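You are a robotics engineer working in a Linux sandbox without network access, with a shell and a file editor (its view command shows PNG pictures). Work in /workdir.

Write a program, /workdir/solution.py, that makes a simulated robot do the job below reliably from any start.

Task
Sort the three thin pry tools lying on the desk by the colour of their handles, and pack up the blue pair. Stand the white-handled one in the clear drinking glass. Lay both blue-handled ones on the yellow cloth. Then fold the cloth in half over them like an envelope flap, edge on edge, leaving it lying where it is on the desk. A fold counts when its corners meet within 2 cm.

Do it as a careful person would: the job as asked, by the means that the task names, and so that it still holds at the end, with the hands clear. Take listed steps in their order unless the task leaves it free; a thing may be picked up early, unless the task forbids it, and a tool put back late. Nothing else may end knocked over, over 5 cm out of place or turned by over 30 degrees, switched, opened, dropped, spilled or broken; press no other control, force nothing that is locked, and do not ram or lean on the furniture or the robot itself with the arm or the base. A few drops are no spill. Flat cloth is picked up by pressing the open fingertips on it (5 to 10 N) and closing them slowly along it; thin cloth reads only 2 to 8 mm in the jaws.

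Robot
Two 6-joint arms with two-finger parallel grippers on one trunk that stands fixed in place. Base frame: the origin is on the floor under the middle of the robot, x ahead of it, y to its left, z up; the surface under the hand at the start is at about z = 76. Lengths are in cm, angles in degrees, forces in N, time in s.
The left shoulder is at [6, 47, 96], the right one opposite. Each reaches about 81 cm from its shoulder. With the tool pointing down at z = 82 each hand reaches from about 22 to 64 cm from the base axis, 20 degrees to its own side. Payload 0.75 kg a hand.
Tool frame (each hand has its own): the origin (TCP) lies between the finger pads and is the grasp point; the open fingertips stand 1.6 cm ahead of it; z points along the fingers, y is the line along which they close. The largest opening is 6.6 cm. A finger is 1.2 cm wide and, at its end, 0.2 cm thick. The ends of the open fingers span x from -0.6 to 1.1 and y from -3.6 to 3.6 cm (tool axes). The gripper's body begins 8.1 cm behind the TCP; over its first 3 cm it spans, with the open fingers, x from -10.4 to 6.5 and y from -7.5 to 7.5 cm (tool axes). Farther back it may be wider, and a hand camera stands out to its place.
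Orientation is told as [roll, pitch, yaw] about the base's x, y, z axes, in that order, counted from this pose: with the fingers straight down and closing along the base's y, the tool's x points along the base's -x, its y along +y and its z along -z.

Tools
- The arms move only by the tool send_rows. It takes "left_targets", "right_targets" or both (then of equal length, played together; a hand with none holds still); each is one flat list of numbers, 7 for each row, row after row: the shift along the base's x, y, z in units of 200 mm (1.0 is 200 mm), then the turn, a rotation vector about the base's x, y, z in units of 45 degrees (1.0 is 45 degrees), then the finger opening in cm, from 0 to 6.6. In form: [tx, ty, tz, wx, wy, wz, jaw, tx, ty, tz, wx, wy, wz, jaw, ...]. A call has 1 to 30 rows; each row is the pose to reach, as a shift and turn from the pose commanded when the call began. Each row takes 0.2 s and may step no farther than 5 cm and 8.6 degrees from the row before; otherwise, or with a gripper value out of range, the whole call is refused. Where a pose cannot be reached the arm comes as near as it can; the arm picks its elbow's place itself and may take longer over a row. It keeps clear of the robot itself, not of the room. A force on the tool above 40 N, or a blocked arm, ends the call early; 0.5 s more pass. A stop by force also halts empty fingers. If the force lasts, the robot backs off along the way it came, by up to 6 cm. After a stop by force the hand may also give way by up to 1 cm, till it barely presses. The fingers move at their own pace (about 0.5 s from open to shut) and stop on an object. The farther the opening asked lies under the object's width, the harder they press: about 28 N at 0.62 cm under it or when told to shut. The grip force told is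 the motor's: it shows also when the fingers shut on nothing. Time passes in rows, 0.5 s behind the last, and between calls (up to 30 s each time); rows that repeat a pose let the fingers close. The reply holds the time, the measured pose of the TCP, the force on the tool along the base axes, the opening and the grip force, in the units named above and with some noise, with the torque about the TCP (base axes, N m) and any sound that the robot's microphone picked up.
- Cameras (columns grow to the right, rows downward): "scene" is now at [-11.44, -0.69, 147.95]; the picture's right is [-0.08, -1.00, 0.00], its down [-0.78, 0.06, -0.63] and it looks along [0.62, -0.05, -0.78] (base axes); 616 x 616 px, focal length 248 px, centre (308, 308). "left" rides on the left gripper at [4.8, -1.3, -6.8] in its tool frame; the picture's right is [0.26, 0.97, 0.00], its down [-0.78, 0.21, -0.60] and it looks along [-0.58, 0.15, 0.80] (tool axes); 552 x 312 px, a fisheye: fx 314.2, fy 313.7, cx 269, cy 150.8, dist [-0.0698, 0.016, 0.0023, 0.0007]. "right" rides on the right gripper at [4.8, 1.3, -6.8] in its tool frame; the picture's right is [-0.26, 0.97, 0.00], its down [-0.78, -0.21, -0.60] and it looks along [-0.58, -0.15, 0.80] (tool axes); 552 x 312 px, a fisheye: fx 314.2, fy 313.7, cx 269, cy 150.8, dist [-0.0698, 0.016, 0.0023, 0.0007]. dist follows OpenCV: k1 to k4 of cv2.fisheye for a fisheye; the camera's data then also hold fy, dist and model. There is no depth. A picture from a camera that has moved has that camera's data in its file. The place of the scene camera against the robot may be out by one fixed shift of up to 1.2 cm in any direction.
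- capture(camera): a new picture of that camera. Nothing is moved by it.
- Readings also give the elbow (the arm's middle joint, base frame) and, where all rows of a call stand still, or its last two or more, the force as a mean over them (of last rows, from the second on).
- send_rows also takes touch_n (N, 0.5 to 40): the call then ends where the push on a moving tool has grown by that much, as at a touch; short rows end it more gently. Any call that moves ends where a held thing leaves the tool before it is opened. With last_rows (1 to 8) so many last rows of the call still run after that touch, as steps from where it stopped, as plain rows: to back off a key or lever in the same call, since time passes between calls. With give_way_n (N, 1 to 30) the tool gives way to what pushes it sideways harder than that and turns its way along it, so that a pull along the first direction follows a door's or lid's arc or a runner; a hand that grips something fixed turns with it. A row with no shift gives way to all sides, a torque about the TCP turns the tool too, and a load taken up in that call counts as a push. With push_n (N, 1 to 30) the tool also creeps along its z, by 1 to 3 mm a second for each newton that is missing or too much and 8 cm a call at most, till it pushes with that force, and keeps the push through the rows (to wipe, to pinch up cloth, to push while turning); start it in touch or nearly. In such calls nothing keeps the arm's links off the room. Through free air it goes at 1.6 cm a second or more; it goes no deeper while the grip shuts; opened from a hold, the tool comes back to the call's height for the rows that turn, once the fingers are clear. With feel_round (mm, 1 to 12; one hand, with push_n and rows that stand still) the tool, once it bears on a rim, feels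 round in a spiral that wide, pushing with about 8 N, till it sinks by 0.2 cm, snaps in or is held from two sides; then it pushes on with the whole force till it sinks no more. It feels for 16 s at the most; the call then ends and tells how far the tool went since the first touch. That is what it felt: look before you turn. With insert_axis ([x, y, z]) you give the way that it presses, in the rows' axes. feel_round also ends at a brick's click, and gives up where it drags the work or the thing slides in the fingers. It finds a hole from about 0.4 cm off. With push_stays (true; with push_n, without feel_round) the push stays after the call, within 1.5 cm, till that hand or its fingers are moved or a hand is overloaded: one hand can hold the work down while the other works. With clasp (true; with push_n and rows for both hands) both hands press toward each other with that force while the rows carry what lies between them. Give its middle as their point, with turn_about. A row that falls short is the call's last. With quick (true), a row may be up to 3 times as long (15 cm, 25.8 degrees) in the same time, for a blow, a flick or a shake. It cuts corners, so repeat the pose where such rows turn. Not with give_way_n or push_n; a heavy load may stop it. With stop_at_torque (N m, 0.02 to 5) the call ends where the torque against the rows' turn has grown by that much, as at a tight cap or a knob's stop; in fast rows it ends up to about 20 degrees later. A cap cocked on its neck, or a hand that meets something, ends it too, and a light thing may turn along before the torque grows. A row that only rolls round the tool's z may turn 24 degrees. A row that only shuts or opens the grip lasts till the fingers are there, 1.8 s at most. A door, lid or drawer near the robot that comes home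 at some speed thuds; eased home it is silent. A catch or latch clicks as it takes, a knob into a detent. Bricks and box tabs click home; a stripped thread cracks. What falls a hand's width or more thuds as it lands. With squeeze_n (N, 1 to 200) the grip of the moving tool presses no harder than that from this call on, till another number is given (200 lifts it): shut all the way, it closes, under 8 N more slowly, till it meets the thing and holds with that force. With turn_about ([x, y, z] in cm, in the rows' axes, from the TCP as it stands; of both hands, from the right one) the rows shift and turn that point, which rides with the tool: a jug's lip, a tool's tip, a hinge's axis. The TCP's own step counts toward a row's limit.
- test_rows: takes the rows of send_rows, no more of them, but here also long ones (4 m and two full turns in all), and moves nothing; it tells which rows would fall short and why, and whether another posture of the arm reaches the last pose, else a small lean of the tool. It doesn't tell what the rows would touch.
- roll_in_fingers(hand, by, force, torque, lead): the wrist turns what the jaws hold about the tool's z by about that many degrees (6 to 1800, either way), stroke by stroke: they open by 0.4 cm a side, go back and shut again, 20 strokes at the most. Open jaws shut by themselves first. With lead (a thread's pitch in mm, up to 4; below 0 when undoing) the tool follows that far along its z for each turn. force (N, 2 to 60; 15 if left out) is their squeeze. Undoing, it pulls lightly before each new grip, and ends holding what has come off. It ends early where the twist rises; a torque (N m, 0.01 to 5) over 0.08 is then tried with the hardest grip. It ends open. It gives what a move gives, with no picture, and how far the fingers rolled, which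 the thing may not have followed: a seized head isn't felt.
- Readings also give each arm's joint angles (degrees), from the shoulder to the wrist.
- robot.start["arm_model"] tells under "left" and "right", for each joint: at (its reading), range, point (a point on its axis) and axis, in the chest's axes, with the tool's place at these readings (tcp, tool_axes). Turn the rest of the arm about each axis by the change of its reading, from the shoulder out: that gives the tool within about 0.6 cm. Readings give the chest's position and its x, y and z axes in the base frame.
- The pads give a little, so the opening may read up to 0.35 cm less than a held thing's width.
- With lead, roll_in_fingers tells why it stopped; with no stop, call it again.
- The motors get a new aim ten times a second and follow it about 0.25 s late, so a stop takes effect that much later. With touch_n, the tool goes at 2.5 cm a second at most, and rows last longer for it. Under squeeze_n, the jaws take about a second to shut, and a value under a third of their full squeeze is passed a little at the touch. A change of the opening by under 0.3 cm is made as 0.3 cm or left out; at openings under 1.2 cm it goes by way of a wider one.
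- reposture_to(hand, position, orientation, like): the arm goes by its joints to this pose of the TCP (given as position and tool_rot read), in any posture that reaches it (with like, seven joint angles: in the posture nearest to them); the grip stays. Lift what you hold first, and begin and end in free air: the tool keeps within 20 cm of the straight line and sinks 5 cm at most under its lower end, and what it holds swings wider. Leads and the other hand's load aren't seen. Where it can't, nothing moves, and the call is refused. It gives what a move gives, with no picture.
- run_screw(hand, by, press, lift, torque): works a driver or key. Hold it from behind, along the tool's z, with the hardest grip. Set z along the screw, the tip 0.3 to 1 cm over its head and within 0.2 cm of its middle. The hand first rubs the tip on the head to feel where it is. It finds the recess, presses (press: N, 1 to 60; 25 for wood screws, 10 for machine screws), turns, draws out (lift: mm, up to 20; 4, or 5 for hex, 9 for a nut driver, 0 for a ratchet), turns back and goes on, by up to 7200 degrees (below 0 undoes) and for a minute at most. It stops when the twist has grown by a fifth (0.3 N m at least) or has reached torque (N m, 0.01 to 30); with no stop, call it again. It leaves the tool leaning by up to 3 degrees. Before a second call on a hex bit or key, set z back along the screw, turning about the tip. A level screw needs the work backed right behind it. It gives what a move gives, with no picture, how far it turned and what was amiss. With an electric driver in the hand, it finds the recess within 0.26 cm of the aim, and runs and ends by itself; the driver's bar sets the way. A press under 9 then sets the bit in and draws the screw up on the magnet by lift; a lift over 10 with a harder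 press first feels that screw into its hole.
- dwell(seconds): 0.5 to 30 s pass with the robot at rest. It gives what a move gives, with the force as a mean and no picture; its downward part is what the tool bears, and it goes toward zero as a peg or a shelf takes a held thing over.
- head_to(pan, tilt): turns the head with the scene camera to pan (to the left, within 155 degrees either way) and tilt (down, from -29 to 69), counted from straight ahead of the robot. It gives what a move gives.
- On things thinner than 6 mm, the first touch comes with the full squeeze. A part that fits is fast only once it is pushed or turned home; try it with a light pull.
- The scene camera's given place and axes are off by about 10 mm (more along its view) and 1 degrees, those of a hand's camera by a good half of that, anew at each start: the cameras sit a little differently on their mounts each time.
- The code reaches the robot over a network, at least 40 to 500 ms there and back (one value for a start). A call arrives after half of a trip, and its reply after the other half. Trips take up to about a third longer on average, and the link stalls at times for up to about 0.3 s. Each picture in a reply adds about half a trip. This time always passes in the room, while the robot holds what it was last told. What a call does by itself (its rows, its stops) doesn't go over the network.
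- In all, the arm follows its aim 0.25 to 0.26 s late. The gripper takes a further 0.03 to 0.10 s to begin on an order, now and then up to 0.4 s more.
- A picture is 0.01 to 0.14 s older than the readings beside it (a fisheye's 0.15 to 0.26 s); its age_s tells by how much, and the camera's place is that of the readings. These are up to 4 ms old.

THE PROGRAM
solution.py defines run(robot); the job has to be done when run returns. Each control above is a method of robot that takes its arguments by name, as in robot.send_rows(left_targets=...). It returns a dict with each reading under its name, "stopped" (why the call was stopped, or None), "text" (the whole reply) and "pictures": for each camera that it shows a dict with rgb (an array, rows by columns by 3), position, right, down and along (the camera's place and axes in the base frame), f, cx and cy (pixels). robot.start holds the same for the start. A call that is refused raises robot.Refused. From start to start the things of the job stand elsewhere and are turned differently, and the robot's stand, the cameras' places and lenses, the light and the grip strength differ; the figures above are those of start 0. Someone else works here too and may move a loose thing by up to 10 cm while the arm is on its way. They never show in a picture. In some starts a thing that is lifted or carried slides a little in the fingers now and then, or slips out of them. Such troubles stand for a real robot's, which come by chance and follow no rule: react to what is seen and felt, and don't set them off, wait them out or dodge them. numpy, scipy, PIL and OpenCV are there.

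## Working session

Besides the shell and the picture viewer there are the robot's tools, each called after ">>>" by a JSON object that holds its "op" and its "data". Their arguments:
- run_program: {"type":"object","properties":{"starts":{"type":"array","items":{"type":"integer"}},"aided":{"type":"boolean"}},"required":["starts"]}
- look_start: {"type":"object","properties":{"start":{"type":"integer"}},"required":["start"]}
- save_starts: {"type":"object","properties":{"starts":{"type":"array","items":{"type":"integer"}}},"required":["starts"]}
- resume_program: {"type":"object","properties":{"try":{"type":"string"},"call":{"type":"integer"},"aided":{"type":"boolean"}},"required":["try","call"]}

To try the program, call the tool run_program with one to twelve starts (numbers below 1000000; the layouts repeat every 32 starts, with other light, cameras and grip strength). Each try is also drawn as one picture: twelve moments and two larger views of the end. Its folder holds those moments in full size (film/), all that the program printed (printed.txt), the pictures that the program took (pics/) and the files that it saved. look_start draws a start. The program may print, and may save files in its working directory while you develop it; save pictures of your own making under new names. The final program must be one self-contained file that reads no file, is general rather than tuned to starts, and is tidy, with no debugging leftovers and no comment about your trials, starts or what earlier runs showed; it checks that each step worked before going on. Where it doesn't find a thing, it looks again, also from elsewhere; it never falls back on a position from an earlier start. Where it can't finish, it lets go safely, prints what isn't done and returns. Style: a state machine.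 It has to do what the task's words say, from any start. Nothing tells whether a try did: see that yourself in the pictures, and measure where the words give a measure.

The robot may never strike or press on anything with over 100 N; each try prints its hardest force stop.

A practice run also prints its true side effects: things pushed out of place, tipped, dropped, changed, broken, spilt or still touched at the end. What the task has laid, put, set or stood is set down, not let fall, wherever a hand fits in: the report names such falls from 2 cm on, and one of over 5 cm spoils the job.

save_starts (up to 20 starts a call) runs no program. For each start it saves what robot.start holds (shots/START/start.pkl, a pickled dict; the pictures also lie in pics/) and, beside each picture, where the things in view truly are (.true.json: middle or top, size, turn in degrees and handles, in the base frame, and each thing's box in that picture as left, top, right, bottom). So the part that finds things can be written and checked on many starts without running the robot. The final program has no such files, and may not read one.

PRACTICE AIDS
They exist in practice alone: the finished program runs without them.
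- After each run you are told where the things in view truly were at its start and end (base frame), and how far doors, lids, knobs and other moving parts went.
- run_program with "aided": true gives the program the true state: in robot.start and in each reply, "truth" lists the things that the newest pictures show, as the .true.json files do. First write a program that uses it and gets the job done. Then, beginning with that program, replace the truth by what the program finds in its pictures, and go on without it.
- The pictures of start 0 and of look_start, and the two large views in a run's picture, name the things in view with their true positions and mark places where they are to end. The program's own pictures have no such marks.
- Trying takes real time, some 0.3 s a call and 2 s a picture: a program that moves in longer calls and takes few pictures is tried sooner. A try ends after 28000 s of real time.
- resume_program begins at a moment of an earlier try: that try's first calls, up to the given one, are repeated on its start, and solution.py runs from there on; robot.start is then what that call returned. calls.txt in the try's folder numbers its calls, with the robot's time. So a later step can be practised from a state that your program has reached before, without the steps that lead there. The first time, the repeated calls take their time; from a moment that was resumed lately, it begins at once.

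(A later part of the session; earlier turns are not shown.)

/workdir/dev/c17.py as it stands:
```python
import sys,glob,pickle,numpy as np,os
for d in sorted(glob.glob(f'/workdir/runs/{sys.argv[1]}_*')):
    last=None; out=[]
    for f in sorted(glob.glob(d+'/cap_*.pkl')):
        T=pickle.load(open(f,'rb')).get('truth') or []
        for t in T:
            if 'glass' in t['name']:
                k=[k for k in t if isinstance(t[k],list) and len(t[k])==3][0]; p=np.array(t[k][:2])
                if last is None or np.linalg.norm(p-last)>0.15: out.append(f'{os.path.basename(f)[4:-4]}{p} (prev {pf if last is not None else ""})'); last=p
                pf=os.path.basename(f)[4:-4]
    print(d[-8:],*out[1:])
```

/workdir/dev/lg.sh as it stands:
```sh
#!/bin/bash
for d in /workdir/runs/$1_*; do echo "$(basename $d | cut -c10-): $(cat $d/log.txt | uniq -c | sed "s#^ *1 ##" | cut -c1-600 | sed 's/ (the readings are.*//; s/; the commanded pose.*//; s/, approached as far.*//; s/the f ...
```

>>> {"op": "run_program", "data": {"starts": [502,503,507,509,510,301,512,513,514,515,516,517], "aided": true}}

```text
start 502: the program ran to its end; ended at 365 s after 325 calls; force stops 0; side effects: none; picture: runs/049_start502/film.png
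truly, at the start (base frame, cm): pry tool middle [30.3, 24.0, 76.4], turned -90.0 degrees; beaker top [44.7, 23.5, 77.2], turned 86.0 degrees; pry tool middle [30.3, 19.0, 76.4], turned -90.0 degrees; microfibre cloth middle [40.3, -7.3, 76.3], its own corners [[23.8, 9.7, 76.3], [23.5, -22.7, 76.4], [55.8, -23.5, 76.5], [56.0, 8.7, 76.7]], 100% lying open; pry tool middle [30.3, 14.0, 76.4], turned -90.0 degrees; right desk area top [40.2, -7.2, 76.0], turned -90.0 degrees; rinsing glass middle [44.7, 23.5, 80.6], turned 86.0 degrees; coin button middle [67.9, 27.0, 87.5], slid to -0.0 (shut 0.0, open 0.3); joystick middle [66.9, 14.8, 89.3], turned to -0.0 degrees (shut 0.0, open -12.0); task lamp switch middle [54.6, -26.2, 78.8], slid to 0.0 (shut 0.0, open 0.7); start button middle [64.6, 7.4, 81.1], slid to -0.0 (shut 0.0, open 0.3); select button middle [67.5, 2.4, 81.1], slid to -0.0 (shut 0.0, open 0.3); b button middle [72.7, 3.9, 85.8], slid to -0.0 (shut 0.0, open 0.3); nippers handle middle [60.3, 46.7, 76.7], turned to -0.0 degrees (shut 0.0, open 14.0); circuit board middle [65.9, 39.8, 76.9], turned -38.0 degrees; blue nippers middle [63.2, 45.8, 76.7], turned -129.0 degrees
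truly, at the end (base frame, cm): pry tool middle [44.5, 24.6, 82.6], turned 162.0 degrees; beaker top [44.7, 23.5, 77.2], turned 86.0 degrees; microfibre cloth middle [32.0, -6.5, 76.7], its own corners [[24.6, 9.7, 76.3], [24.9, -22.3, 76.4], [24.3, -22.4, 77.1], [23.3, 9.6, 76.4]], 52% lying open; right desk area top [40.2, -7.2, 76.0], turned -90.0 degrees; rinsing glass middle [44.7, 23.5, 80.6], turned 86.0 degrees; task lamp switch middle [54.6, -26.2, 78.8], slid to 0.0 (shut 0.0, open 0.7); joystick middle [66.9, 14.8, 89.3], turned to -0.0 degrees (shut 0.0, open -12.0); nippers handle middle [60.3, 46.7, 76.7], turned to -0.0 degrees (shut 0.0, open 14.0); monitor power button middle [73.3, -39.6, 100.6], slid to -0.0 (shut 0.0, open 0.2); blue nippers middle [63.2, 45.8, 76.7], turned -129.0 degrees; circuit board middle [65.9, 39.8, 76.9], turned -38.0 degrees
truly, parts that move: coin button slides from 0 (shut) to 3 (open) mm: -0 at the start, -0 to -0 on the way, -0 at the end; joystick turns from 0 (shut) to -12 (open) degrees: -0 at the start, -0 to -0 on the way, -0 at the end; task lamp switch slides from 0 (shut) to 7 (open) mm: 0 at the start, 0 to 0 on the way, 0 at the end; start button slides from 0 (shut) to 3 (open) mm: -0 at the start, -0 to -0 on the way, -0 at the end; select button slides from 0 (shut) to 3 (open) mm: -0 at the start, -0 to -0 on the way, -0 at the end; b button slides from 0 (shut) to 3 (open) mm: -0 at the start, -0 to -0 on the way, -0 at the end; nippers handle turns from 0 (shut) to 14 (open) degrees: -0 at the start, -0 to -0 on the way, -0 at the end; monitor power button slides from 0 (shut) to 2 (open) mm: -0 at the start, -0 to -0 on the way, -0 at the end

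start 503: the program ran to its end; ended at 406 s after 316 calls; force stops 0; side effects: none; picture: runs/049_start503/film.png
truly, at the start (base frame, cm): pry tool middle [30.3, 24.0, 76.4], turned -90.0 degrees; beaker top [47.7, 22.4, 77.2], turned -5.0 degrees; pry tool middle [30.3, 19.0, 76.4], turned -90.0 degrees; microfibre cloth middle [40.3, -7.3, 76.3], its own corners [[23.8, 9.7, 76.3], [23.5, -22.7, 76.4], [55.8, -23.5, 76.5], [56.0, 8.7, 76.7]], 100% lying open; pry tool middle [30.3, 14.0, 76.4], turned -90.0 degrees; right desk area top [40.2, -7.2, 76.0], turned -90.0 degrees; rinsing glass middle [47.7, 22.4, 80.6], turned -5.0 degrees; coin button middle [67.9, 27.0, 87.5], slid to -0.0 (shut 0.0, open 0.3); joystick middle [66.9, 14.8, 89.3], turned to -0.0 degrees (shut 0.0, open -12.0); task lamp switch middle [54.6, -26.2, 78.8], slid to 0.0 (shut 0.0, open 0.7); screen link lead middle [78.6, 31.4, 98.8]; start button middle [64.6, 7.4, 81.1], slid to -0.0 (shut 0.0, open 0.3); select button middle [67.5, 2.4, 81.1], slid to -0.0 (shut 0.0, open 0.3); nippers handle middle [60.3, 46.7, 76.7], turned to -0.0 degrees (shut 0.0, open 14.0); circuit board middle [65.9, 39.8, 76.9], turned -38.0 degrees; blue nippers middle [63.2, 45.8, 76.7], turned -129.0 degrees
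truly, at the end (base frame, cm): pry tool middle [48.2, 23.5, 82.6], turned 175.0 degrees; microfibre cloth middle [32.3, -6.9, 76.7], its own corners [[24.5, 9.7, 76.3], [24.3, -22.7, 76.5], [24.5, -22.4, 77.4], [24.5, 9.5, 77.2]], 51% lying open; right desk area top [40.2, -7.2, 76.0], turned -90.0 degrees; rinsing glass middle [47.7, 22.4, 80.6], turned -5.0 degrees; task lamp switch middle [54.6, -26.2, 78.8], slid to 0.0 (shut 0.0, open 0.7); joystick middle [66.9, 14.8, 89.3], turned to -0.0 degrees (shut 0.0, open -12.0); monitor power button middle [73.3, -39.6, 100.6], slid to -0.0 (shut 0.0, open 0.2); wall lamp button middle [63.0, -61.2, 98.2], slid to -0.0 (shut 0.0, open 0.3); blue nippers middle [63.2, 45.8, 76.7], turned -129.0 degrees; circuit board middle [65.9, 39.8, 76.9], turned -38.0 degrees
truly, parts that move: coin button slides from 0 (shut) to 3 (open) mm: -0 at the start, -0 to -0 on the way, -0 at the end; joystick turns from 0 (shut) to -12 (open) degrees: -0 at the start, -0 to -0 on the way, -0 at the end; task lamp switch slides from 0 (shut) to 7 (open) mm: 0 at the start, 0 to 0 on the way, 0 at the end; start button slides from 0 (shut) to 3 (open) mm: -0 at the start, -0 to -0 on the way, -0 at the end; select button slides from 0 (shut) to 3 (open) mm: -0 at the start, -0 to -0 on the way, -0 at the end; nippers handle turns from 0 (shut) to 14 (open) degrees: -0 at the start, -0 to -0 on the way, -0 at the end; monitor power button slides from 0 (shut) to 2 (open) mm: -0 at the start, -0 to -0 on the way, -0 at the end; wall lamp button slides from 0 (shut) to 3 (open) mm: -0 at the start, -0 to -0 on the way, -0 at the end

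start 507: the program ran to its end; ended at 407 s after 326 calls; force stops 0; side effects: none; picture: runs/049_start507/film.png
truly, at the start (base frame, cm): pry tool middle [30.3, 24.0, 76.4], turned -90.0 degrees; beaker top [45.4, 27.8, 77.2], turned 95.0 degrees; pry tool middle [30.3, 19.0, 76.4], turned -90.0 degrees; microfibre cloth middle [40.3, -7.3, 76.3], its own corners [[23.8, 9.7, 76.3], [23.5, -22.7, 76.4], [55.8, -23.5, 76.5], [56.0, 8.7, 76.7]], 100% lying open; pry tool middle [30.3, 14.0, 76.4], turned -90.0 degrees; right desk area top [40.2, -7.2, 76.0], turned -90.0 degrees; rinsing glass middle [45.4, 27.8, 80.6], turned 95.0 degrees; coin button middle [67.9, 27.0, 87.5], slid to -0.0 (shut 0.0, open 0.3); joystick middle [66.9, 14.8, 89.3], turned to -0.0 degrees (shut 0.0, open -12.0); nippers handle middle [60.3, 46.7, 76.7], turned to -0.0 degrees (shut 0.0, open 14.0); blue nippers middle [63.2, 45.8, 76.7], turned -129.0 degrees; circuit board middle [65.9, 39.8, 76.9], turned -38.0 degrees; screen link lead middle [78.6, 31.4, 98.8]; start button middle [64.6, 7.4, 81.1], slid to -0.0 (shut 0.0, open 0.3); task lamp switch middle [54.6, -26.2, 78.8], slid to 0.0 (shut 0.0, open 0.7); video plug middle [69.1, 42.5, 76.8], turned -38.0 degrees
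truly, at the end (base frame, cm): pry tool middle [45.1, 29.0, 82.6], turned 111.0 degrees; microfibre cloth middle [32.4, -6.7, 76.7], its own corners [[24.9, 9.9, 76.3], [24.5, -22.4, 76.5], [23.9, -21.8, 77.7], [24.8, 9.6, 77.1]], 51% lying open; right desk area top [40.2, -7.2, 76.0], turned -90.0 degrees; rinsing glass middle [45.4, 27.8, 80.6], turned 95.0 degrees; task lamp switch middle [54.6, -26.2, 78.8], slid to 0.0 (shut 0.0, open 0.7); joystick middle [66.9, 14.8, 89.3], turned to -0.0 degrees (shut 0.0, open -12.0); blue nippers middle [63.2, 45.8, 76.7], turned -129.0 degrees; circuit board middle [65.9, 39.8, 76.9], turned -38.0 degrees
truly, parts that move: coin button slides from 0 (shut) to 3 (open) mm: -0 at the start, -0 to -0 on the way, -0 at the end; joystick turns from 0 (shut) to -12 (open) degrees: -0 at the start, -0 to -0 on the way, -0 at the end; nippers handle turns from 0 (shut) to 14 (open) degrees: -0 at the start, -0 to -0 on the way, -0 at the end; start button slides from 0 (shut) to 3 (open) mm: -0 at the start, -0 to -0 on the way, -0 at the end; task lamp switch slides from 0 (shut) to 7 (open) mm: 0 at the start, 0 to 0 on the way, 0 at the end; wall lamp button slides from 0 (shut) to 3 (open) mm: -0 at the start, -0 to -0 on the way, -0 at the end; select button slides from 0 (shut) to 3 (open) mm: -0 at the start, -0 to -0 on the way, -0 at the end; b button slides from 0 (shut) to 3 (open) mm: -0 at the start, -0 to -0 on the way, -0 at the end

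start 509: the program ran to its end; ended at 549 s after 376 calls; force stops 0; side effects: none; picture: runs/049_start509/film.png
truly, at the start (base frame, cm): pry tool middle [30.3, 24.0, 76.4], turned -90.0 degrees; beaker top [44.7, 23.9, 77.2], turned 164.0 degrees; pry tool middle [30.3, 19.0, 76.4], turned -90.0 degrees; microfibre cloth middle [40.3, -7.3, 76.3], its own corners [[23.8, 9.7, 76.3], [23.5, -22.7, 76.4], [55.8, -23.5, 76.5], [56.0, 8.8, 76.7]], 100% lying open; pry tool middle [30.3, 14.0, 76.4], turned -90.0 degrees; right desk area top [40.2, -7.2, 76.0], turned -90.0 degrees; rinsing glass middle [44.7, 23.9, 80.6], turned 164.0 degrees; joystick middle [66.9, 14.8, 89.3], turned to -0.0 degrees (shut 0.0, open -12.0); coin button middle [67.9, 27.0, 87.5], slid to -0.0 (shut 0.0, open 0.3); start button middle [64.6, 7.4, 81.1], slid to -0.0 (shut 0.0, open 0.3); task lamp switch middle [54.6, -26.2, 78.8], slid to 0.0 (shut 0.0, open 0.7)
truly, at the end (base frame, cm): pry tool middle [44.8, 24.9, 82.6], turned 175.0 degrees; beaker top [44.7, 23.8, 77.2], turned 164.0 degrees; microfibre cloth middle [32.7, -7.2, 76.7], its own corners [[24.5, 9.7, 76.3], [24.0, -22.6, 76.4], [25.7, -23.4, 77.1], [25.3, 8.7, 77.3]], 53% lying open; right desk area top [40.2, -7.2, 76.0], turned -90.0 degrees; rinsing glass middle [44.7, 23.8, 80.6], turned 164.0 degrees; task lamp switch middle [54.6, -26.2, 78.8], slid to 0.0 (shut 0.0, open 0.7); joystick middle [66.9, 14.8, 89.3], turned to -0.0 degrees (shut 0.0, open -12.0); wall lamp button middle [63.0, -61.1, 98.2], slid to -0.0 (shut 0.0, open 0.3); blue nippers middle [63.2, 45.8, 76.7], turned -129.0 degrees; circuit board middle [65.9, 39.8, 76.9], turned -38.0 degrees
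truly, parts that move: joystick turns from 0 (shut) to -12 (open) degrees: -0 at the start, -0 to -0 on the way, -0 at the end; coin button slides from 0 (shut) to 3 (open) mm: -0 at the start, -0 to -0 on the way, -0 at the end; start button slides from 0 (shut) to 3 (open) mm: -0 at the start, -0 to -0 on the way, -0 at the end; task lamp switch slides from 0 (shut) to 7 (open) mm: 0 at the start, 0 to 0 on the way, 0 at the end; nippers handle turns from 0 (shut) to 14 (open) degrees: -0 at the start, -0 to -0 on the way, -0 at the end; select button slides from 0 (shut) to 3 (open) mm: -0 at the start, -0 to -0 on the way, -0 at the end; b button slides from 0 (shut) to 3 (open) mm: -0 at the start, -0 to -0 on the way, -0 at the end; a button slides from 0 (shut) to 3 (open) mm: -0 at the start, -0 to -0 on the way, -0 at the end

start 510: the program ran to its end; ended at 405 s after 319 calls; force stops 0; side effects: none; picture: runs/049_start510/film.png
truly, at the start (base frame, cm): pry tool middle [30.3, 24.0, 76.4], turned -90.0 degrees; beaker top [46.3, 25.8, 77.2], turned 41.0 degrees; pry tool middle [30.3, 19.0, 76.4], turned -90.0 degrees; microfibre cloth middle [40.3, -7.3, 76.3], its own corners [[23.8, 9.7, 76.3], [23.5, -22.7, 76.4], [55.8, -23.5, 76.5], [56.0, 8.8, 76.7]], 100% lying open; pry tool middle [30.3, 14.0, 76.4], turned -90.0 degrees; right desk area top [40.2, -7.2, 76.0], turned -90.0 degrees; rinsing glass middle [46.3, 25.8, 80.6], turned 41.0 degrees; coin button middle [67.9, 27.0, 87.5], slid to -0.0 (shut 0.0, open 0.3); nippers handle middle [60.3, 46.7, 76.7], turned to -0.0 degrees (shut 0.0, open 14.0); blue nippers middle [63.2, 45.8, 76.7], turned -129.0 degrees; joystick middle [66.9, 14.8, 89.3], turned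 to -0.0 degrees (shut 0.0, open -12.0); circuit board middle [65.9, 39.8, 76.9], turned -38.0 degrees; screen link lead middle [78.6, 31.4, 98.8]; video plug middle [69.1, 42.5, 76.8], turned -38.0 degrees; board power plug middle [70.2, 41.0, 76.7], turned -38.0 degrees; barrel plug middle [71.9, 36.7, 76.7], turned -139.0 degrees
truly, at the end (base frame, cm): pry tool middle [46.2, 27.0, 82.6], turned -3.0 degrees; beaker top [46.3, 25.8, 77.2], turned 41.0 degrees; microfibre cloth middle [32.2, -6.2, 76.7], its own corners [[24.6, 10.3, 76.3], [24.0, -21.3, 76.4], [23.6, -21.3, 77.2], [25.3, 10.7, 77.0]], 51% lying open; right desk area top [40.2, -7.2, 76.0], turned -90.0 degrees; rinsing glass middle [46.3, 25.8, 80.6], turned 41.0 degrees; task lamp switch middle [54.6, -26.2, 78.8], slid to 0.0 (shut 0.0, open 0.7); joystick middle [66.9, 14.8, 89.3], turned to -0.0 degrees (shut 0.0, open -12.0); blue nippers middle [63.2, 45.8, 76.7], turned -129.0 degrees; wall lamp button middle [63.0, -61.1, 98.2], slid to -0.0 (shut 0.0, open 0.3); circuit board middle [65.9, 39.8, 76.9], turned -38.0 degrees
truly, parts that move: coin button slides from 0 (shut) to 3 (open) mm: -0 at the start, -0 to -0 on the way, -0 at the end; nippers handle turns from 0 (shut) to 14 (open) degrees: -0 at the start, -0 to -0 on the way, -0 at the end; joystick turns from 0 (shut) to -12 (open) degrees: -0 at the start, -0 to -0 on the way, -0 at the end; start button slides from 0 (shut) to 3 (open) mm: -0 at the start, -0 to -0 on the way, -0 at the end; select button slides from 0 (shut) to 3 (open) mm: -0 at the start, -0 to -0 on the way, -0 at the end; b button slides from 0 (shut) to 3 (open) mm: -0 at the start, -0 to -0 on the way, -0 at the end; a button slides from 0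 (shut) to 3 (open) mm: -0 at the start, -0 to -0 on the way, -0 at the end; r button slides from 0 (shut) to 3 (open) mm: -0 at the start, -0 to -0 on the way, -0 at the end

start 301: the program ran to its end; ended at 316 s after 285 calls; force stops 0; side effects: none; picture: runs/049_start301/film.png
truly, at the start (base frame, cm): pry tool middle [30.3, 24.0, 76.4], turned -90.0 degrees; beaker top [43.3, 19.8, 77.2], turned 85.0 degrees; pry tool middle [30.3, 19.0, 76.4], turned -90.0 degrees; microfibre cloth middle [40.3, -7.3, 76.3], its own corners [[23.8, 9.7, 76.3], [23.5, -22.7, 76.4], [55.8, -23.5, 76.5], [56.0, 8.7, 76.7]], 100% lying open; pry tool middle [30.3, 14.0, 76.4], turned -90.0 degrees; right desk area top [40.2, -7.2, 76.0], turned -90.0 degrees; rinsing glass middle [43.3, 19.8, 80.6], turned 85.0 degrees; coin button middle [67.9, 27.0, 87.5], slid to -0.0 (shut 0.0, open 0.3); joystick middle [66.9, 14.8, 89.3], turned to -0.0 degrees (shut 0.0, open -12.0); nippers handle middle [60.3, 46.7, 76.7], turned to -0.0 degrees (shut 0.0, open 14.0); blue nippers middle [63.2, 45.8, 76.7], turned -129.0 degrees; circuit board middle [65.9, 39.8, 76.9], turned -38.0 degrees; screen link lead middle [78.6, 31.4, 98.8]; video plug middle [69.1, 42.5, 76.8], turned -38.0 degrees; board power plug middle [70.2, 40.9, 76.7], turned -38.0 degrees; start button middle [64.6, 7.4, 81.1], slid to -0.0 (shut 0.0, open 0.3)
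truly, at the end (base frame, cm): pry tool middle [43.0, 20.9, 82.6], turned 130.0 degrees; beaker top [43.3, 19.8, 77.2], turned 85.0 degrees; microfibre cloth middle [31.7, -6.4, 76.7], its own corners [[24.1, 9.9, 76.3], [24.0, -22.2, 76.4], [23.6, -21.7, 77.2], [23.7, 9.9, 76.8]], 51% lying open; right desk area top [40.2, -7.2, 76.0], turned -90.0 degrees; rinsing glass middle [43.3, 19.8, 80.6], turned 85.0 degrees; task lamp switch middle [54.6, -26.2, 78.8], slid to 0.0 (shut 0.0, open 0.7); joystick middle [66.9, 14.8, 89.3], turned to -0.0 degrees (shut 0.0, open -12.0); blue nippers middle [63.2, 45.8, 76.7], turned -129.0 degrees; circuit board middle [65.9, 39.8, 76.9], turned -38.0 degrees
truly, parts that move: coin button slides from 0 (shut) to 3 (open) mm: -0 at the start, -0 to -0 on the way, -0 at the end; joystick turns from 0 (shut) to -12 (open) degrees: -0 at the start, -0 to -0 on the way, -0 at the end; nippers handle turns from 0 (shut) to 14 (open) degrees: -0 at the start, -0 to -0 on the way, -0 at the end; start button slides from 0 (shut) to 3 (open) mm: -0 at the start, -0 to -0 on the way, -0 at the end; monitor power button slides from 0 (shut) to 2 (open) mm: -0 at the start, -0 to -0 on the way, -0 at the end; select button slides from 0 (shut) to 3 (open) mm: -0 at the start, -0 to -0 on the way, -0 at the end; b button slides from 0 (shut) to 3 (open) mm: -0 at the start, -0 to -0 on the way, -0 at the end; a button slides from 0 (shut) to 3 (open) mm: -0 at the start, -0 to -0 on the way, -0 at the end

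start 512: the program ran to its end; ended at 315 s after 300 calls; force stops 0; side effects: none; picture: runs/049_start512/film.png
truly, at the start (base frame, cm): pry tool middle [30.3, 24.0, 76.4], turned -90.0 degrees; pry tool middle [30.3, 19.0, 76.4], turned -90.0 degrees; microfibre cloth middle [40.3, -7.3, 76.3], its own corners [[23.8, 9.7, 76.3], [23.5, -22.7, 76.4], [55.8, -23.5, 76.5], [56.0, 8.7, 76.7]], 100% lying open; pry tool middle [30.3, 14.0, 76.4], turned -90.0 degrees; right desk area top [40.2, -7.2, 76.0], turned -90.0 degrees; rinsing glass middle [47.5, 18.4, 80.6], turned -120.0 degrees; task lamp switch middle [54.6, -26.2, 78.8], slid to 0.0 (shut 0.0, open 0.7); start button middle [64.6, 7.4, 81.1], slid to -0.0 (shut 0.0, open 0.3); select button middle [67.5, 2.4, 81.1], slid to -0.0 (shut 0.0, open 0.3); joystick middle [66.9, 14.8, 89.3], turned to -0.0 degrees (shut 0.0, open -12.0); b button middle [72.7, 3.9, 85.8], slid to -0.0 (shut 0.0, open 0.3); arcade control panel middle [72.1, 8.9, 85.3], turned to -0.0 degrees (shut 0.0, open 75.0); a button middle [74.9, 0.8, 86.0], slid to -0.0 (shut 0.0, open 0.3); r button middle [76.2, -2.8, 85.6], slid to -0.0 (shut 0.0, open 0.3); y button middle [75.7, 5.8, 87.4], slid to -0.0 (shut 0.0, open 0.3)
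truly, at the end (base frame, cm): pry tool middle [47.3, 19.5, 82.6], turned 36.0 degrees; beaker top [47.5, 18.4, 77.2], turned -120.0 degrees; microfibre cloth middle [32.6, -6.9, 76.7], its own corners [[24.7, 9.7, 76.3], [24.5, -21.6, 76.5], [24.6, -22.6, 77.1], [24.8, 8.9, 77.5]], 51% lying open; right desk area top [40.2, -7.2, 76.0], turned -90.0 degrees; rinsing glass middle [47.5, 18.4, 80.6], turned -120.0 degrees; task lamp switch middle [54.6, -26.2, 78.8], slid to 0.0 (shut 0.0, open 0.7); joystick middle [66.9, 14.8, 89.3], turned to -0.0 degrees (shut 0.0, open -12.0); blue nippers middle [63.2, 45.8, 76.7], turned -129.0 degrees; wall lamp button middle [63.0, -61.2, 98.2], slid to -0.0 (shut 0.0, open 0.3); circuit board middle [65.9, 39.8, 76.9], turned -38.0 degrees
truly, parts that move: task lamp switch slides from 0 (shut) to 7 (open) mm: 0 at the start, 0 to 0 on the way, 0 at the end; start button slides from 0 (shut) to 3 (open) mm: -0 at the start, -0 to -0 on the way, -0 at the end; select button slides from 0 (shut) to 3 (open) mm: -0 at the start, -0 to -0 on the way, -0 at the end; joystick turns from 0 (shut) to -12 (open) degrees: -0 at the start, -0 to -0 on the way, -0 at the end; b button slides from 0 (shut) to 3 (open) mm: -0 at the start, -0 to -0 on the way, -0 at the end; arcade control panel turns from 0 (shut) to 75 (open) degrees: -0 at the start, -0 to -0 on the way, -0 at the end; a button slides from 0 (shut) to 3 (open) mm: -0 at the start, -0 to -0 on the way, -0 at the end; r button slides from 0 (shut) to 3 (open) mm: -0 at the start, -0 to -0 on the way, -0 at the end

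start 513: the program ran to its end; ended at 416 s after 314 calls; force stops 0; side effects: none; picture: runs/049_start513/film.png
truly, at the start (base frame, cm): pry tool middle [30.3, 24.0, 76.4], turned -90.0 degrees; beaker top [46.5, 26.8, 77.2], turned 30.0 degrees; pry tool middle [30.3, 19.0, 76.4], turned -90.0 degrees; microfibre cloth middle [40.3, -7.3, 76.3], its own corners [[23.8, 9.7, 76.3], [23.5, -22.7, 76.4], [55.8, -23.5, 76.5], [56.0, 8.7, 76.7]], 100% lying open; pry tool middle [30.3, 14.0, 76.4], turned -90.0 degrees; right desk area top [40.2, -7.2, 76.0], turned -90.0 degrees; rinsing glass middle [46.5, 26.8, 80.6], turned 30.0 degrees; coin button middle [67.9, 27.0, 87.5], slid to -0.0 (shut 0.0, open 0.3); joystick middle [66.9, 14.8, 89.3], turned to -0.0 degrees (shut 0.0, open -12.0); nippers handle middle [60.3, 46.7, 76.7], turned to -0.0 degrees (shut 0.0, open 14.0); blue nippers middle [63.2, 45.8, 76.7], turned -129.0 degrees; circuit board middle [65.9, 39.8, 76.9], turned -38.0 degrees; start button middle [64.6, 7.4, 81.1], slid to -0.0 (shut 0.0, open 0.3); screen link lead middle [78.6, 31.4, 98.8]; select button middle [67.5, 2.4, 81.1], slid to -0.0 (shut 0.0, open 0.3); video plug middle [69.1, 42.5, 76.8], turned -38.0 degrees
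truly, at the end (base frame, cm): pry tool middle [46.9, 28.0, 82.6], turned -178.0 degrees; beaker top [46.5, 26.8, 77.2], turned 30.0 degrees; microfibre cloth middle [32.0, -6.6, 76.7], its own corners [[24.2, 10.0, 76.3], [23.9, -22.3, 76.5], [24.0, -22.0, 77.2], [24.4, 9.7, 77.1]], 52% lying open; right desk area top [40.2, -7.2, 76.0], turned -90.0 degrees; rinsing glass middle [46.5, 26.8, 80.6], turned 30.0 degrees; joystick middle [66.9, 14.8, 89.3], turned to -0.0 degrees (shut 0.0, open -12.0); nippers handle middle [60.3, 46.7, 76.7], turned to -0.0 degrees (shut 0.0, open 14.0); blue nippers middle [63.2, 45.8, 76.7], turned -129.0 degrees; circuit board middle [65.9, 39.8, 76.9], turned -38.0 degrees
truly, parts that move: coin button slides from 0 (shut) to 3 (open) mm: -0 at the start, -0 to -0 on the way, -0 at the end; joystick turns from 0 (shut) to -12 (open) degrees: -0 at the start, -0 to -0 on the way, -0 at the end; nippers handle turns from 0 (shut) to 14 (open) degrees: -0 at the start, -0 to -0 on the way, -0 at the end; start button slides from 0 (shut) to 3 (open) mm: -0 at the start, -0 to -0 on the way, -0 at the end; select button slides from 0 (shut) to 3 (open) mm: -0 at the start, -0 to -0 on the way, -0 at the end; b button slides from 0 (shut) to 3 (open) mm: -0 at the start, -0 to -0 on the way, -0 at the end; a button slides from 0 (shut) to 3 (open) mm: -0 at the start, -0 to -0 on the way, -0 at the end; r button slides from 0 (shut) to 3 (open) mm: -0 at the start, -0 to -0 on the way, -0 at the end

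start 514: the program ran to its end; ended at 381 s after 294 calls; force stops 0; side effects: none; picture: runs/049_start514/film.png
truly, at the start (base frame, cm): pry tool middle [30.3, 24.0, 76.4], turned -90.0 degrees; beaker top [45.8, 24.4, 77.2], turned -28.0 degrees; pry tool middle [30.3, 19.0, 76.4], turned -90.0 degrees; microfibre cloth middle [40.3, -7.3, 76.3], its own corners [[23.8, 9.7, 76.3], [23.5, -22.7, 76.4], [55.8, -23.5, 76.5], [56.0, 8.7, 76.7]], 100% lying open; pry tool middle [30.3, 14.0, 76.4], turned -90.0 degrees; right desk area top [40.2, -7.2, 76.0], turned -90.0 degrees; rinsing glass middle [45.8, 24.4, 80.6], turned -28.0 degrees; coin button middle [67.9, 27.0, 87.5], slid to -0.0 (shut 0.0, open 0.3); joystick middle [66.9, 14.8, 89.3], turned to -0.0 degrees (shut 0.0, open -12.0); task lamp switch middle [54.6, -26.2, 78.8], slid to 0.0 (shut 0.0, open 0.7); start button middle [64.6, 7.4, 81.1], slid to -0.0 (shut 0.0, open 0.3); nippers handle middle [60.3, 46.7, 76.7], turned to -0.0 degrees (shut 0.0, open 14.0); select button middle [67.5, 2.4, 81.1], slid to -0.0 (shut 0.0, open 0.3); circuit board middle [65.9, 39.8, 76.9], turned -38.0 degrees; blue nippers middle [63.2, 45.8, 76.7], turned -129.0 degrees; screen link lead middle [78.6, 31.4, 98.8]
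truly, at the end (base frame, cm): pry tool middle [46.5, 25.3, 82.6], turned -101.0 degrees; beaker top [45.8, 24.4, 77.2], turned -28.0 degrees; microfibre cloth middle [32.4, -6.6, 76.7], its own corners [[24.6, 10.1, 76.3], [23.9, -22.2, 76.4], [24.1, -22.0, 77.2], [25.9, 10.0, 77.1]], 52% lying open; right desk area top [40.2, -7.2, 76.0], turned -90.0 degrees; rinsing glass middle [45.8, 24.4, 80.6], turned -28.0 degrees; task lamp switch middle [54.6, -26.2, 78.8], slid to 0.0 (shut 0.0, open 0.7); joystick middle [66.9, 14.8, 89.3], turned to -0.0 degrees (shut 0.0, open -12.0); nippers handle middle [60.3, 46.7, 76.7], turned to -0.0 degrees (shut 0.0, open 14.0); blue nippers middle [63.2, 45.8, 76.7], turned -129.0 degrees; circuit board middle [65.9, 39.8, 76.9], turned -38.0 degrees
truly, parts that move: coin button slides from 0 (shut) to 3 (open) mm: -0 at the start, -0 to -0 on the way, -0 at the end; joystick turns from 0 (shut) to -12 (open) degrees: -0 at the start, -0 to -0 on the way, -0 at the end; task lamp switch slides from 0 (shut) to 7 (open) mm: 0 at the start, 0 to 0 on the way, 0 at the end; start button slides from 0 (shut) to 3 (open) mm: -0 at the start, -0 to -0 on the way, -0 at the end; nippers handle turns from 0 (shut) to 14 (open) degrees: -0 at the start, -0 to -0 on the way, -0 at the end; select button slides from 0 (shut) to 3 (open) mm: -0 at the start, -0 to -0 on the way, -0 at the end; b button slides from 0 (shut) to 3 (open) mm: -0 at the start, -0 to -0 on the way, -0 at the end; a button slides from 0 (shut) to 3 (open) mm: -0 at the start, -0 to -0 on the way, -0 at the end

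start 515: the program ran to its end; ended at 342 s after 292 calls; force stops 0; side effects: none; picture: runs/049_start515/film.png
truly, at the start (base frame, cm): pry tool middle [30.3, 24.0, 76.4], turned -90.0 degrees; beaker top [42.7, 26.3, 77.2], turned -88.0 degrees; pry tool middle [30.3, 19.0, 76.4], turned -90.0 degrees; microfibre cloth middle [40.3, -7.3, 76.3], its own corners [[23.8, 9.7, 76.3], [23.5, -22.7, 76.4], [55.8, -23.5, 76.5], [56.0, 8.8, 76.7]], 100% lying open; pry tool middle [30.3, 14.0, 76.4], turned -90.0 degrees; right desk area top [40.2, -7.2, 76.0], turned -90.0 degrees; rinsing glass middle [42.7, 26.3, 80.6], turned -88.0 degrees; task lamp switch middle [54.6, -26.2, 78.8], slid to 0.0 (shut 0.0, open 0.7); coin button middle [67.9, 27.0, 87.5], slid to -0.0 (shut 0.0, open 0.3); start button middle [64.6, 7.4, 81.1], slid to -0.0 (shut 0.0, open 0.3); select button middle [67.5, 2.5, 81.1], slid to -0.0 (shut 0.0, open 0.3); joystick middle [66.9, 14.8, 89.3], turned to -0.0 degrees (shut 0.0, open -12.0); b button middle [72.7, 3.9, 85.8], slid to -0.0 (shut 0.0, open 0.3); nippers handle middle [60.3, 46.7, 76.7], turned to -0.0 degrees (shut 0.0, open 14.0); arcade control panel middle [72.1, 8.9, 85.3], turned to -0.0 degrees (shut 0.0, open 75.0); blue nippers middle [63.2, 45.8, 76.7], turned -129.0 degrees
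truly, at the end (base frame, cm): pry tool middle [42.7, 27.5, 82.6], turned -161.0 degrees; beaker top [42.7, 26.3, 77.2], turned -88.0 degrees; microfibre cloth middle [32.1, -6.2, 76.7], its own corners [[24.6, 10.5, 76.3], [23.8, -21.8, 76.5], [24.0, -21.4, 77.2], [24.8, 10.5, 77.0]], 52% lying open; right desk area top [40.2, -7.2, 76.0], turned -90.0 degrees; rinsing glass middle [42.7, 26.3, 80.6], turned -88.0 degrees; task lamp switch middle [54.6, -26.2, 78.8], slid to 0.0 (shut 0.0, open 0.7); joystick middle [66.9, 14.8, 89.3], turned to -0.0 degrees (shut 0.0, open -12.0); monitor power button middle [73.3, -39.6, 100.6], slid to -0.0 (shut 0.0, open 0.2); blue nippers middle [63.2, 45.8, 76.7], turned -129.0 degrees; circuit board middle [65.9, 39.8, 76.9], turned -38.0 degrees
truly, parts that move: task lamp switch slides from 0 (shut) to 7 (open) mm: 0 at the start, 0 to 0 on the way, 0 at the end; coin button slides from 0 (shut) to 3 (open) mm: -0 at the start, -0 to -0 on the way, -0 at the end; start button slides from 0 (shut) to 3 (open) mm: -0 at the start, -0 to -0 on the way, -0 at the end; select button slides from 0 (shut) to 3 (open) mm: -0 at the start, -0 to -0 on the way, -0 at the end; joystick turns from 0 (shut) to -12 (open) degrees: -0 at the start, -0 to -0 on the way, -0 at the end; b button slides from 0 (shut) to 3 (open) mm: -0 at the start, -0 to -0 on the way, -0 at the end; nippers handle turns from 0 (shut) to 14 (open) degrees: -0 at the start, -0 to -0 on the way, -0 at the end; arcade control panel turns from 0 (shut) to 75 (open) degrees: -0 at the start, -0 to -0 on the way, -0 at the end

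start 516: the program ran to its end; ended at 313 s after 305 calls; force stops 0; side effects: none; picture: runs/049_start516/film.png
truly, at the start (base frame, cm): pry tool middle [30.3, 24.0, 76.4], turned -90.0 degrees; beaker top [47.6, 23.1, 77.2], turned -37.0 degrees; pry tool middle [30.3, 19.0, 76.4], turned -90.0 degrees; microfibre cloth middle [40.3, -7.3, 76.3], its own corners [[23.8, 9.7, 76.3], [23.5, -22.7, 76.4], [55.8, -23.5, 76.5], [56.0, 8.8, 76.7]], 100% lying open; pry tool middle [30.3, 14.0, 76.4], turned -90.0 degrees; right desk area top [40.2, -7.2, 76.0], turned -90.0 degrees; rinsing glass middle [47.6, 23.1, 80.6], turned -37.0 degrees; coin button middle [67.9, 27.0, 87.5], slid to -0.0 (shut 0.0, open 0.3); joystick middle [66.9, 14.8, 89.3], turned to -0.0 degrees (shut 0.0, open -12.0); nippers handle middle [60.3, 46.7, 76.7], turned to -0.0 degrees (shut 0.0, open 14.0); circuit board middle [65.9, 39.8, 76.9], turned -38.0 degrees; blue nippers middle [63.2, 45.8, 76.7], turned -129.0 degrees; screen link lead middle [78.6, 31.4, 98.8]; select button middle [67.5, 2.5, 81.1], slid to -0.0 (shut 0.0, open 0.3); arcade control panel middle [72.1, 8.9, 85.3], turned to -0.0 degrees (shut 0.0, open 75.0); video plug middle [69.1, 42.5, 76.8], turned -38.0 degrees
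truly, at the end (base frame, cm): pry tool middle [46.8, 24.2, 82.7], turned -22.0 degrees; beaker top [47.6, 23.1, 77.2], turned -37.0 degrees; microfibre cloth middle [32.1, -6.5, 76.7], its own corners [[24.2, 9.9, 76.3], [24.4, -21.8, 76.4], [23.4, -21.5, 77.1], [25.0, 10.1, 76.9]], 52% lying open; right desk area top [40.2, -7.2, 76.0], turned -90.0 degrees; rinsing glass middle [47.6, 23.1, 80.6], turned -37.0 degrees; joystick middle [66.9, 14.8, 89.3], turned to -0.0 degrees (shut 0.0, open -12.0); nippers handle middle [60.3, 46.7, 76.7], turned to -0.0 degrees (shut 0.0, open 14.0); blue nippers middle [63.2, 45.8, 76.7], turned -129.0 degrees; circuit board middle [65.9, 39.8, 76.9], turned -38.0 degrees
truly, parts that move: coin button slides from 0 (shut) to 3 (open) mm: -0 at the start, -0 to -0 on the way, -0 at the end; joystick turns from 0 (shut) to -12 (open) degrees: -0 at the start, -0 to -0 on the way, -0 at the end; nippers handle turns from 0 (shut) to 14 (open) degrees: -0 at the start, -0 to -0 on the way, -0 at the end; select button slides from 0 (shut) to 3 (open) mm: -0 at the start, -0 to -0 on the way, -0 at the end; arcade control panel turns from 0 (shut) to 75 (open) degrees: -0 at the start, -0 to -0 on the way, -0 at the end; b button slides from 0 (shut) to 3 (open) mm: -0 at the start, -0 to -0 on the way, -0 at the end; a button slides from 0 (shut) to 3 (open) mm: -0 at the start, -0 to -0 on the way, -0 at the end; r button slides from 0 (shut) to 3 (open) mm: -0 at the start, -0 to -0 on the way, -0 at the end

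start 517: the program ran to its end; ended at 375 s after 308 calls; force stops 0; side effects: none; picture: runs/049_start517/film.png
truly, at the start (base frame, cm): pry tool middle [30.3, 24.0, 76.4], turned -90.0 degrees; beaker top [45.7, 27.8, 77.2], turned -88.0 degrees; pry tool middle [30.3, 19.0, 76.4], turned -90.0 degrees; microfibre cloth middle [40.3, -7.3, 76.3], its own corners [[23.8, 9.7, 76.3], [23.5, -22.7, 76.4], [55.8, -23.5, 76.5], [56.0, 8.7, 76.7]], 100% lying open; pry tool middle [30.3, 14.0, 76.4], turned -90.0 degrees; right desk area top [40.2, -7.2, 76.0], turned -90.0 degrees; rinsing glass middle [45.7, 27.8, 80.6], turned -88.0 degrees; task lamp switch middle [54.6, -26.2, 78.8], slid to 0.0 (shut 0.0, open 0.7); coin button middle [67.9, 27.0, 87.5], slid to -0.0 (shut 0.0, open 0.3); joystick middle [66.9, 14.8, 89.3], turned to -0.0 degrees (shut 0.0, open -12.0); start button middle [64.6, 7.4, 81.1], slid to -0.0 (shut 0.0, open 0.3); select button middle [67.5, 2.4, 81.1], slid to -0.0 (shut 0.0, open 0.3); nippers handle middle [60.3, 46.7, 76.7], turned to -0.0 degrees (shut 0.0, open 14.0); blue nippers middle [63.2, 45.8, 76.7], turned -129.0 degrees; circuit board middle [65.9, 39.8, 76.9], turned -38.0 degrees; b button middle [72.7, 3.9, 85.8], slid to -0.0 (shut 0.0, open 0.3)
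truly, at the end (base frame, cm): pry tool middle [45.4, 28.9, 82.6], turned -166.0 degrees; beaker top [45.7, 27.8, 77.2], turned -88.0 degrees; microfibre cloth middle [32.4, -6.7, 76.7], its own corners [[24.5, 9.8, 76.3], [24.3, -22.6, 76.4], [24.4, -22.0, 77.2], [25.1, 9.9, 77.2]], 51% lying open; right desk area top [40.2, -7.2, 76.0], turned -90.0 degrees; rinsing glass middle [45.7, 27.8, 80.6], turned -88.0 degrees; task lamp switch middle [54.6, -26.2, 78.8], slid to 0.0 (shut 0.0, open 0.7); joystick middle [66.9, 14.8, 89.3], turned to -0.0 degrees (shut 0.0, open -12.0); nippers handle middle [60.3, 46.7, 76.7], turned to -0.0 degrees (shut 0.0, open 14.0); monitor power button middle [73.3, -39.6, 100.6], slid to -0.0 (shut 0.0, open 0.2); blue nippers middle [63.2, 45.8, 76.7], turned -129.0 degrees; circuit board middle [65.9, 39.8, 76.9], turned -38.0 degrees
truly, parts that move: task lamp switch slides from 0 (shut) to 7 (open) mm: 0 at the start, 0 to 0 on the way, 0 at the end; coin button slides from 0 (shut) to 3 (open) mm: -0 at the start, -0 to -0 on the way, -0 at the end; joystick turns from 0 (shut) to -12 (open) degrees: -0 at the start, -0 to -0 on the way, -0 at the end; start button slides from 0 (shut) to 3 (open) mm: -0 at the start, -0 to -0 on the way, -0 at the end; select button slides from 0 (shut) to 3 (open) mm: -0 at the start, -0 to -0 on the way, -0 at the end; nippers handle turns from 0 (shut) to 14 (open) degrees: -0 at the start, -0 to -0 on the way, -0 at the end; b button slides from 0 (shut) to 3 (open) mm: -0 at the start, -0 to -0 on the way, -0 at the end; a button slides from 0 (shut) to 3 (open) mm: -0 at the start, -0 to -0 on the way, -0 at the end
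```

```bash
cd /workdir; bash dev/lg.sh 049 | sed 's/al [0-9.]* [0-9.]* //; s/ fmax.*//; s#/0/0.0##g' | sort -k3,4; python3 dev/c17.py 049 | grep prev
```

```text
503: 4 short2=2.05 KEEP=0.8 pick_blue: the blue tool is not where it was lean6 g0.43 g0.56 arch [0.9 0.8] held [1.5 -1. 2.7] [2.1 1.2 2.4] tip [0.5 0.6] [0.6 -0.4] LAID [0. -0.2 0.9] [0.2 0.3 0.9] 0.9 1.0 drag [0.7 0.] [0.8 0.] Done.
510: 7 short2=2.05 KEEP=0.8 g0.23 g0.55 arch [1.3 0.4] held [2. -0.9 2.9] [2.2 0.8 2.7] tip [1.2 2.2] [0.4 -1.2] LAID [0.7 0.4 0.7] [-0.4 -0. 0.8] 1.1 0.9 drag [0.8 0.6] [0.5 1.4] Done.
512: 1 short2=2.05 KEEP=0.8 pick_white: the white tool is not where it was g0.45 g0.28 arch [1.1 1.1] held [0.9 -1.4 1.6] [2.4 1.1 2.7] tip [0.6 0.9] [0.3 -0.4] LAID [0.1 -0.8 1.2] [0.1 -1. 0.6] 1.4 1.2 drag [0.9 0.] [1. 1.1] Done.
513: 10 short2=2.05 KEEP=0.8 g0.24 g0.66 arch [0.8 0.5] held [1.2 -1.3 2.1] [2.2 1.8 2.6] tip [0.8 1.4] [0.2 -0.3] LAID [0.2 -0.3 0.8] [0.1 0.3 0.7] 0.9 0.8 drag [0.4 0.3] [0.4 0.4] Done.
516: 9 short2=2.05 g0.23 g0.64 arch [0.6 0.9] held [1.4 -1.3 2.8] [2.2 1.5 2.3] tip [1.3 1.5] [1.1 -1.1] LAID [0.8 0.2 0.6] [-1. 0.3 0.7] 1.0 1.3 drag [0.4 0.2] [0.9 0.9] Done.
507: 3 short2=2.05 g0.27 g0.55 arch [1.2 1.] held [1.1 -1.3 3.] [2. 1.8 1.8] tip [0.3 0.3] [0.7 -0.2] LAID [-0.1 -0.3 0.8] [-0.6 0.6 1.2] 0.9 1.5 drag [1.1 0.2] [1. 0.3] Done.
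515: 6 short2=2.05 g0.38 g0.3 arch [1. 0.3] held [1.5 -1. 3.1] [2.2 1.1 2.7] tip [0.5 0.9] [0.4 -1.3] LAID [0.2 0. 0.7] [0.2 0.4 0.7] 0.7 0.8 drag [0.8 0.8] [0.3 0.9] Done.
502: 0 short2=2.05 pick_white: the white tool is not where it was pick_white: the white tool is not where it was g0.23 g0.53 arch [1.4 1.] held [1.8 -0.7 3.1] [1.5 1. 2.3] tip [0.9 0.8] [-0.5 0.9] LAID [-1.3 -0.1 0.1] [-0.6 -0.1 0.7] 1.3 0.9 drag [0.8 0.] [1.4 0.4] Done.
514: 5 short2=2.7 g0.22 g0.56 arch [0.9 0.3] held [2.1 -1.4 2.5] [2.5 1.3 2.5] tip [0.8 0.9] [0.2 -0.3] LAID [1.3 -0.1 0.8] [0.2 0.2 0.8] 1.5 0.8 drag [0.8 0.4] [0.4 0.5] Done.
301: 8 short2=2.7 lean6 g0.26 g0.46 arch [0.8 0.3] held [2.4 -1. 2.5] [2.6 1.1 2.3] tip [0.8 0.6] [-0.2 0.4] LAID [-0.4 -0. 0.5] [-0.4 0.5 0.8] 0.6 1.0 drag [0.3 0.2] [0.5 0.5] Done.
517: 11 short2=2.7 pick_white: the white tool is not where it was g0.24 g0.59 arch [0.9 0.7] held [2.1 -1.1 3.1] [2.7 1.4 2.5] tip [0.8 1.4] [0.4 -0.8] LAID [0.6 0.1 0.9] [0.1 0.6 0.8] 1.1 1.0 drag [0.7 0.1] [0.8 0.1] Done.
509: 2 short2=2.7 stand_white: left hand out of reach g0.41 g0.63 arch [0.7 0.5] held [1.9 -1. 2.5] [3.3 0.4 2.7] tip [-0.2 -0.] [0.3 -1.] LAID [0.8 -1. 1.] [1.7 -0.8 0.7] 1.6 2.0 drag [0.7 0.] [0.5 0.1] Done.
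```

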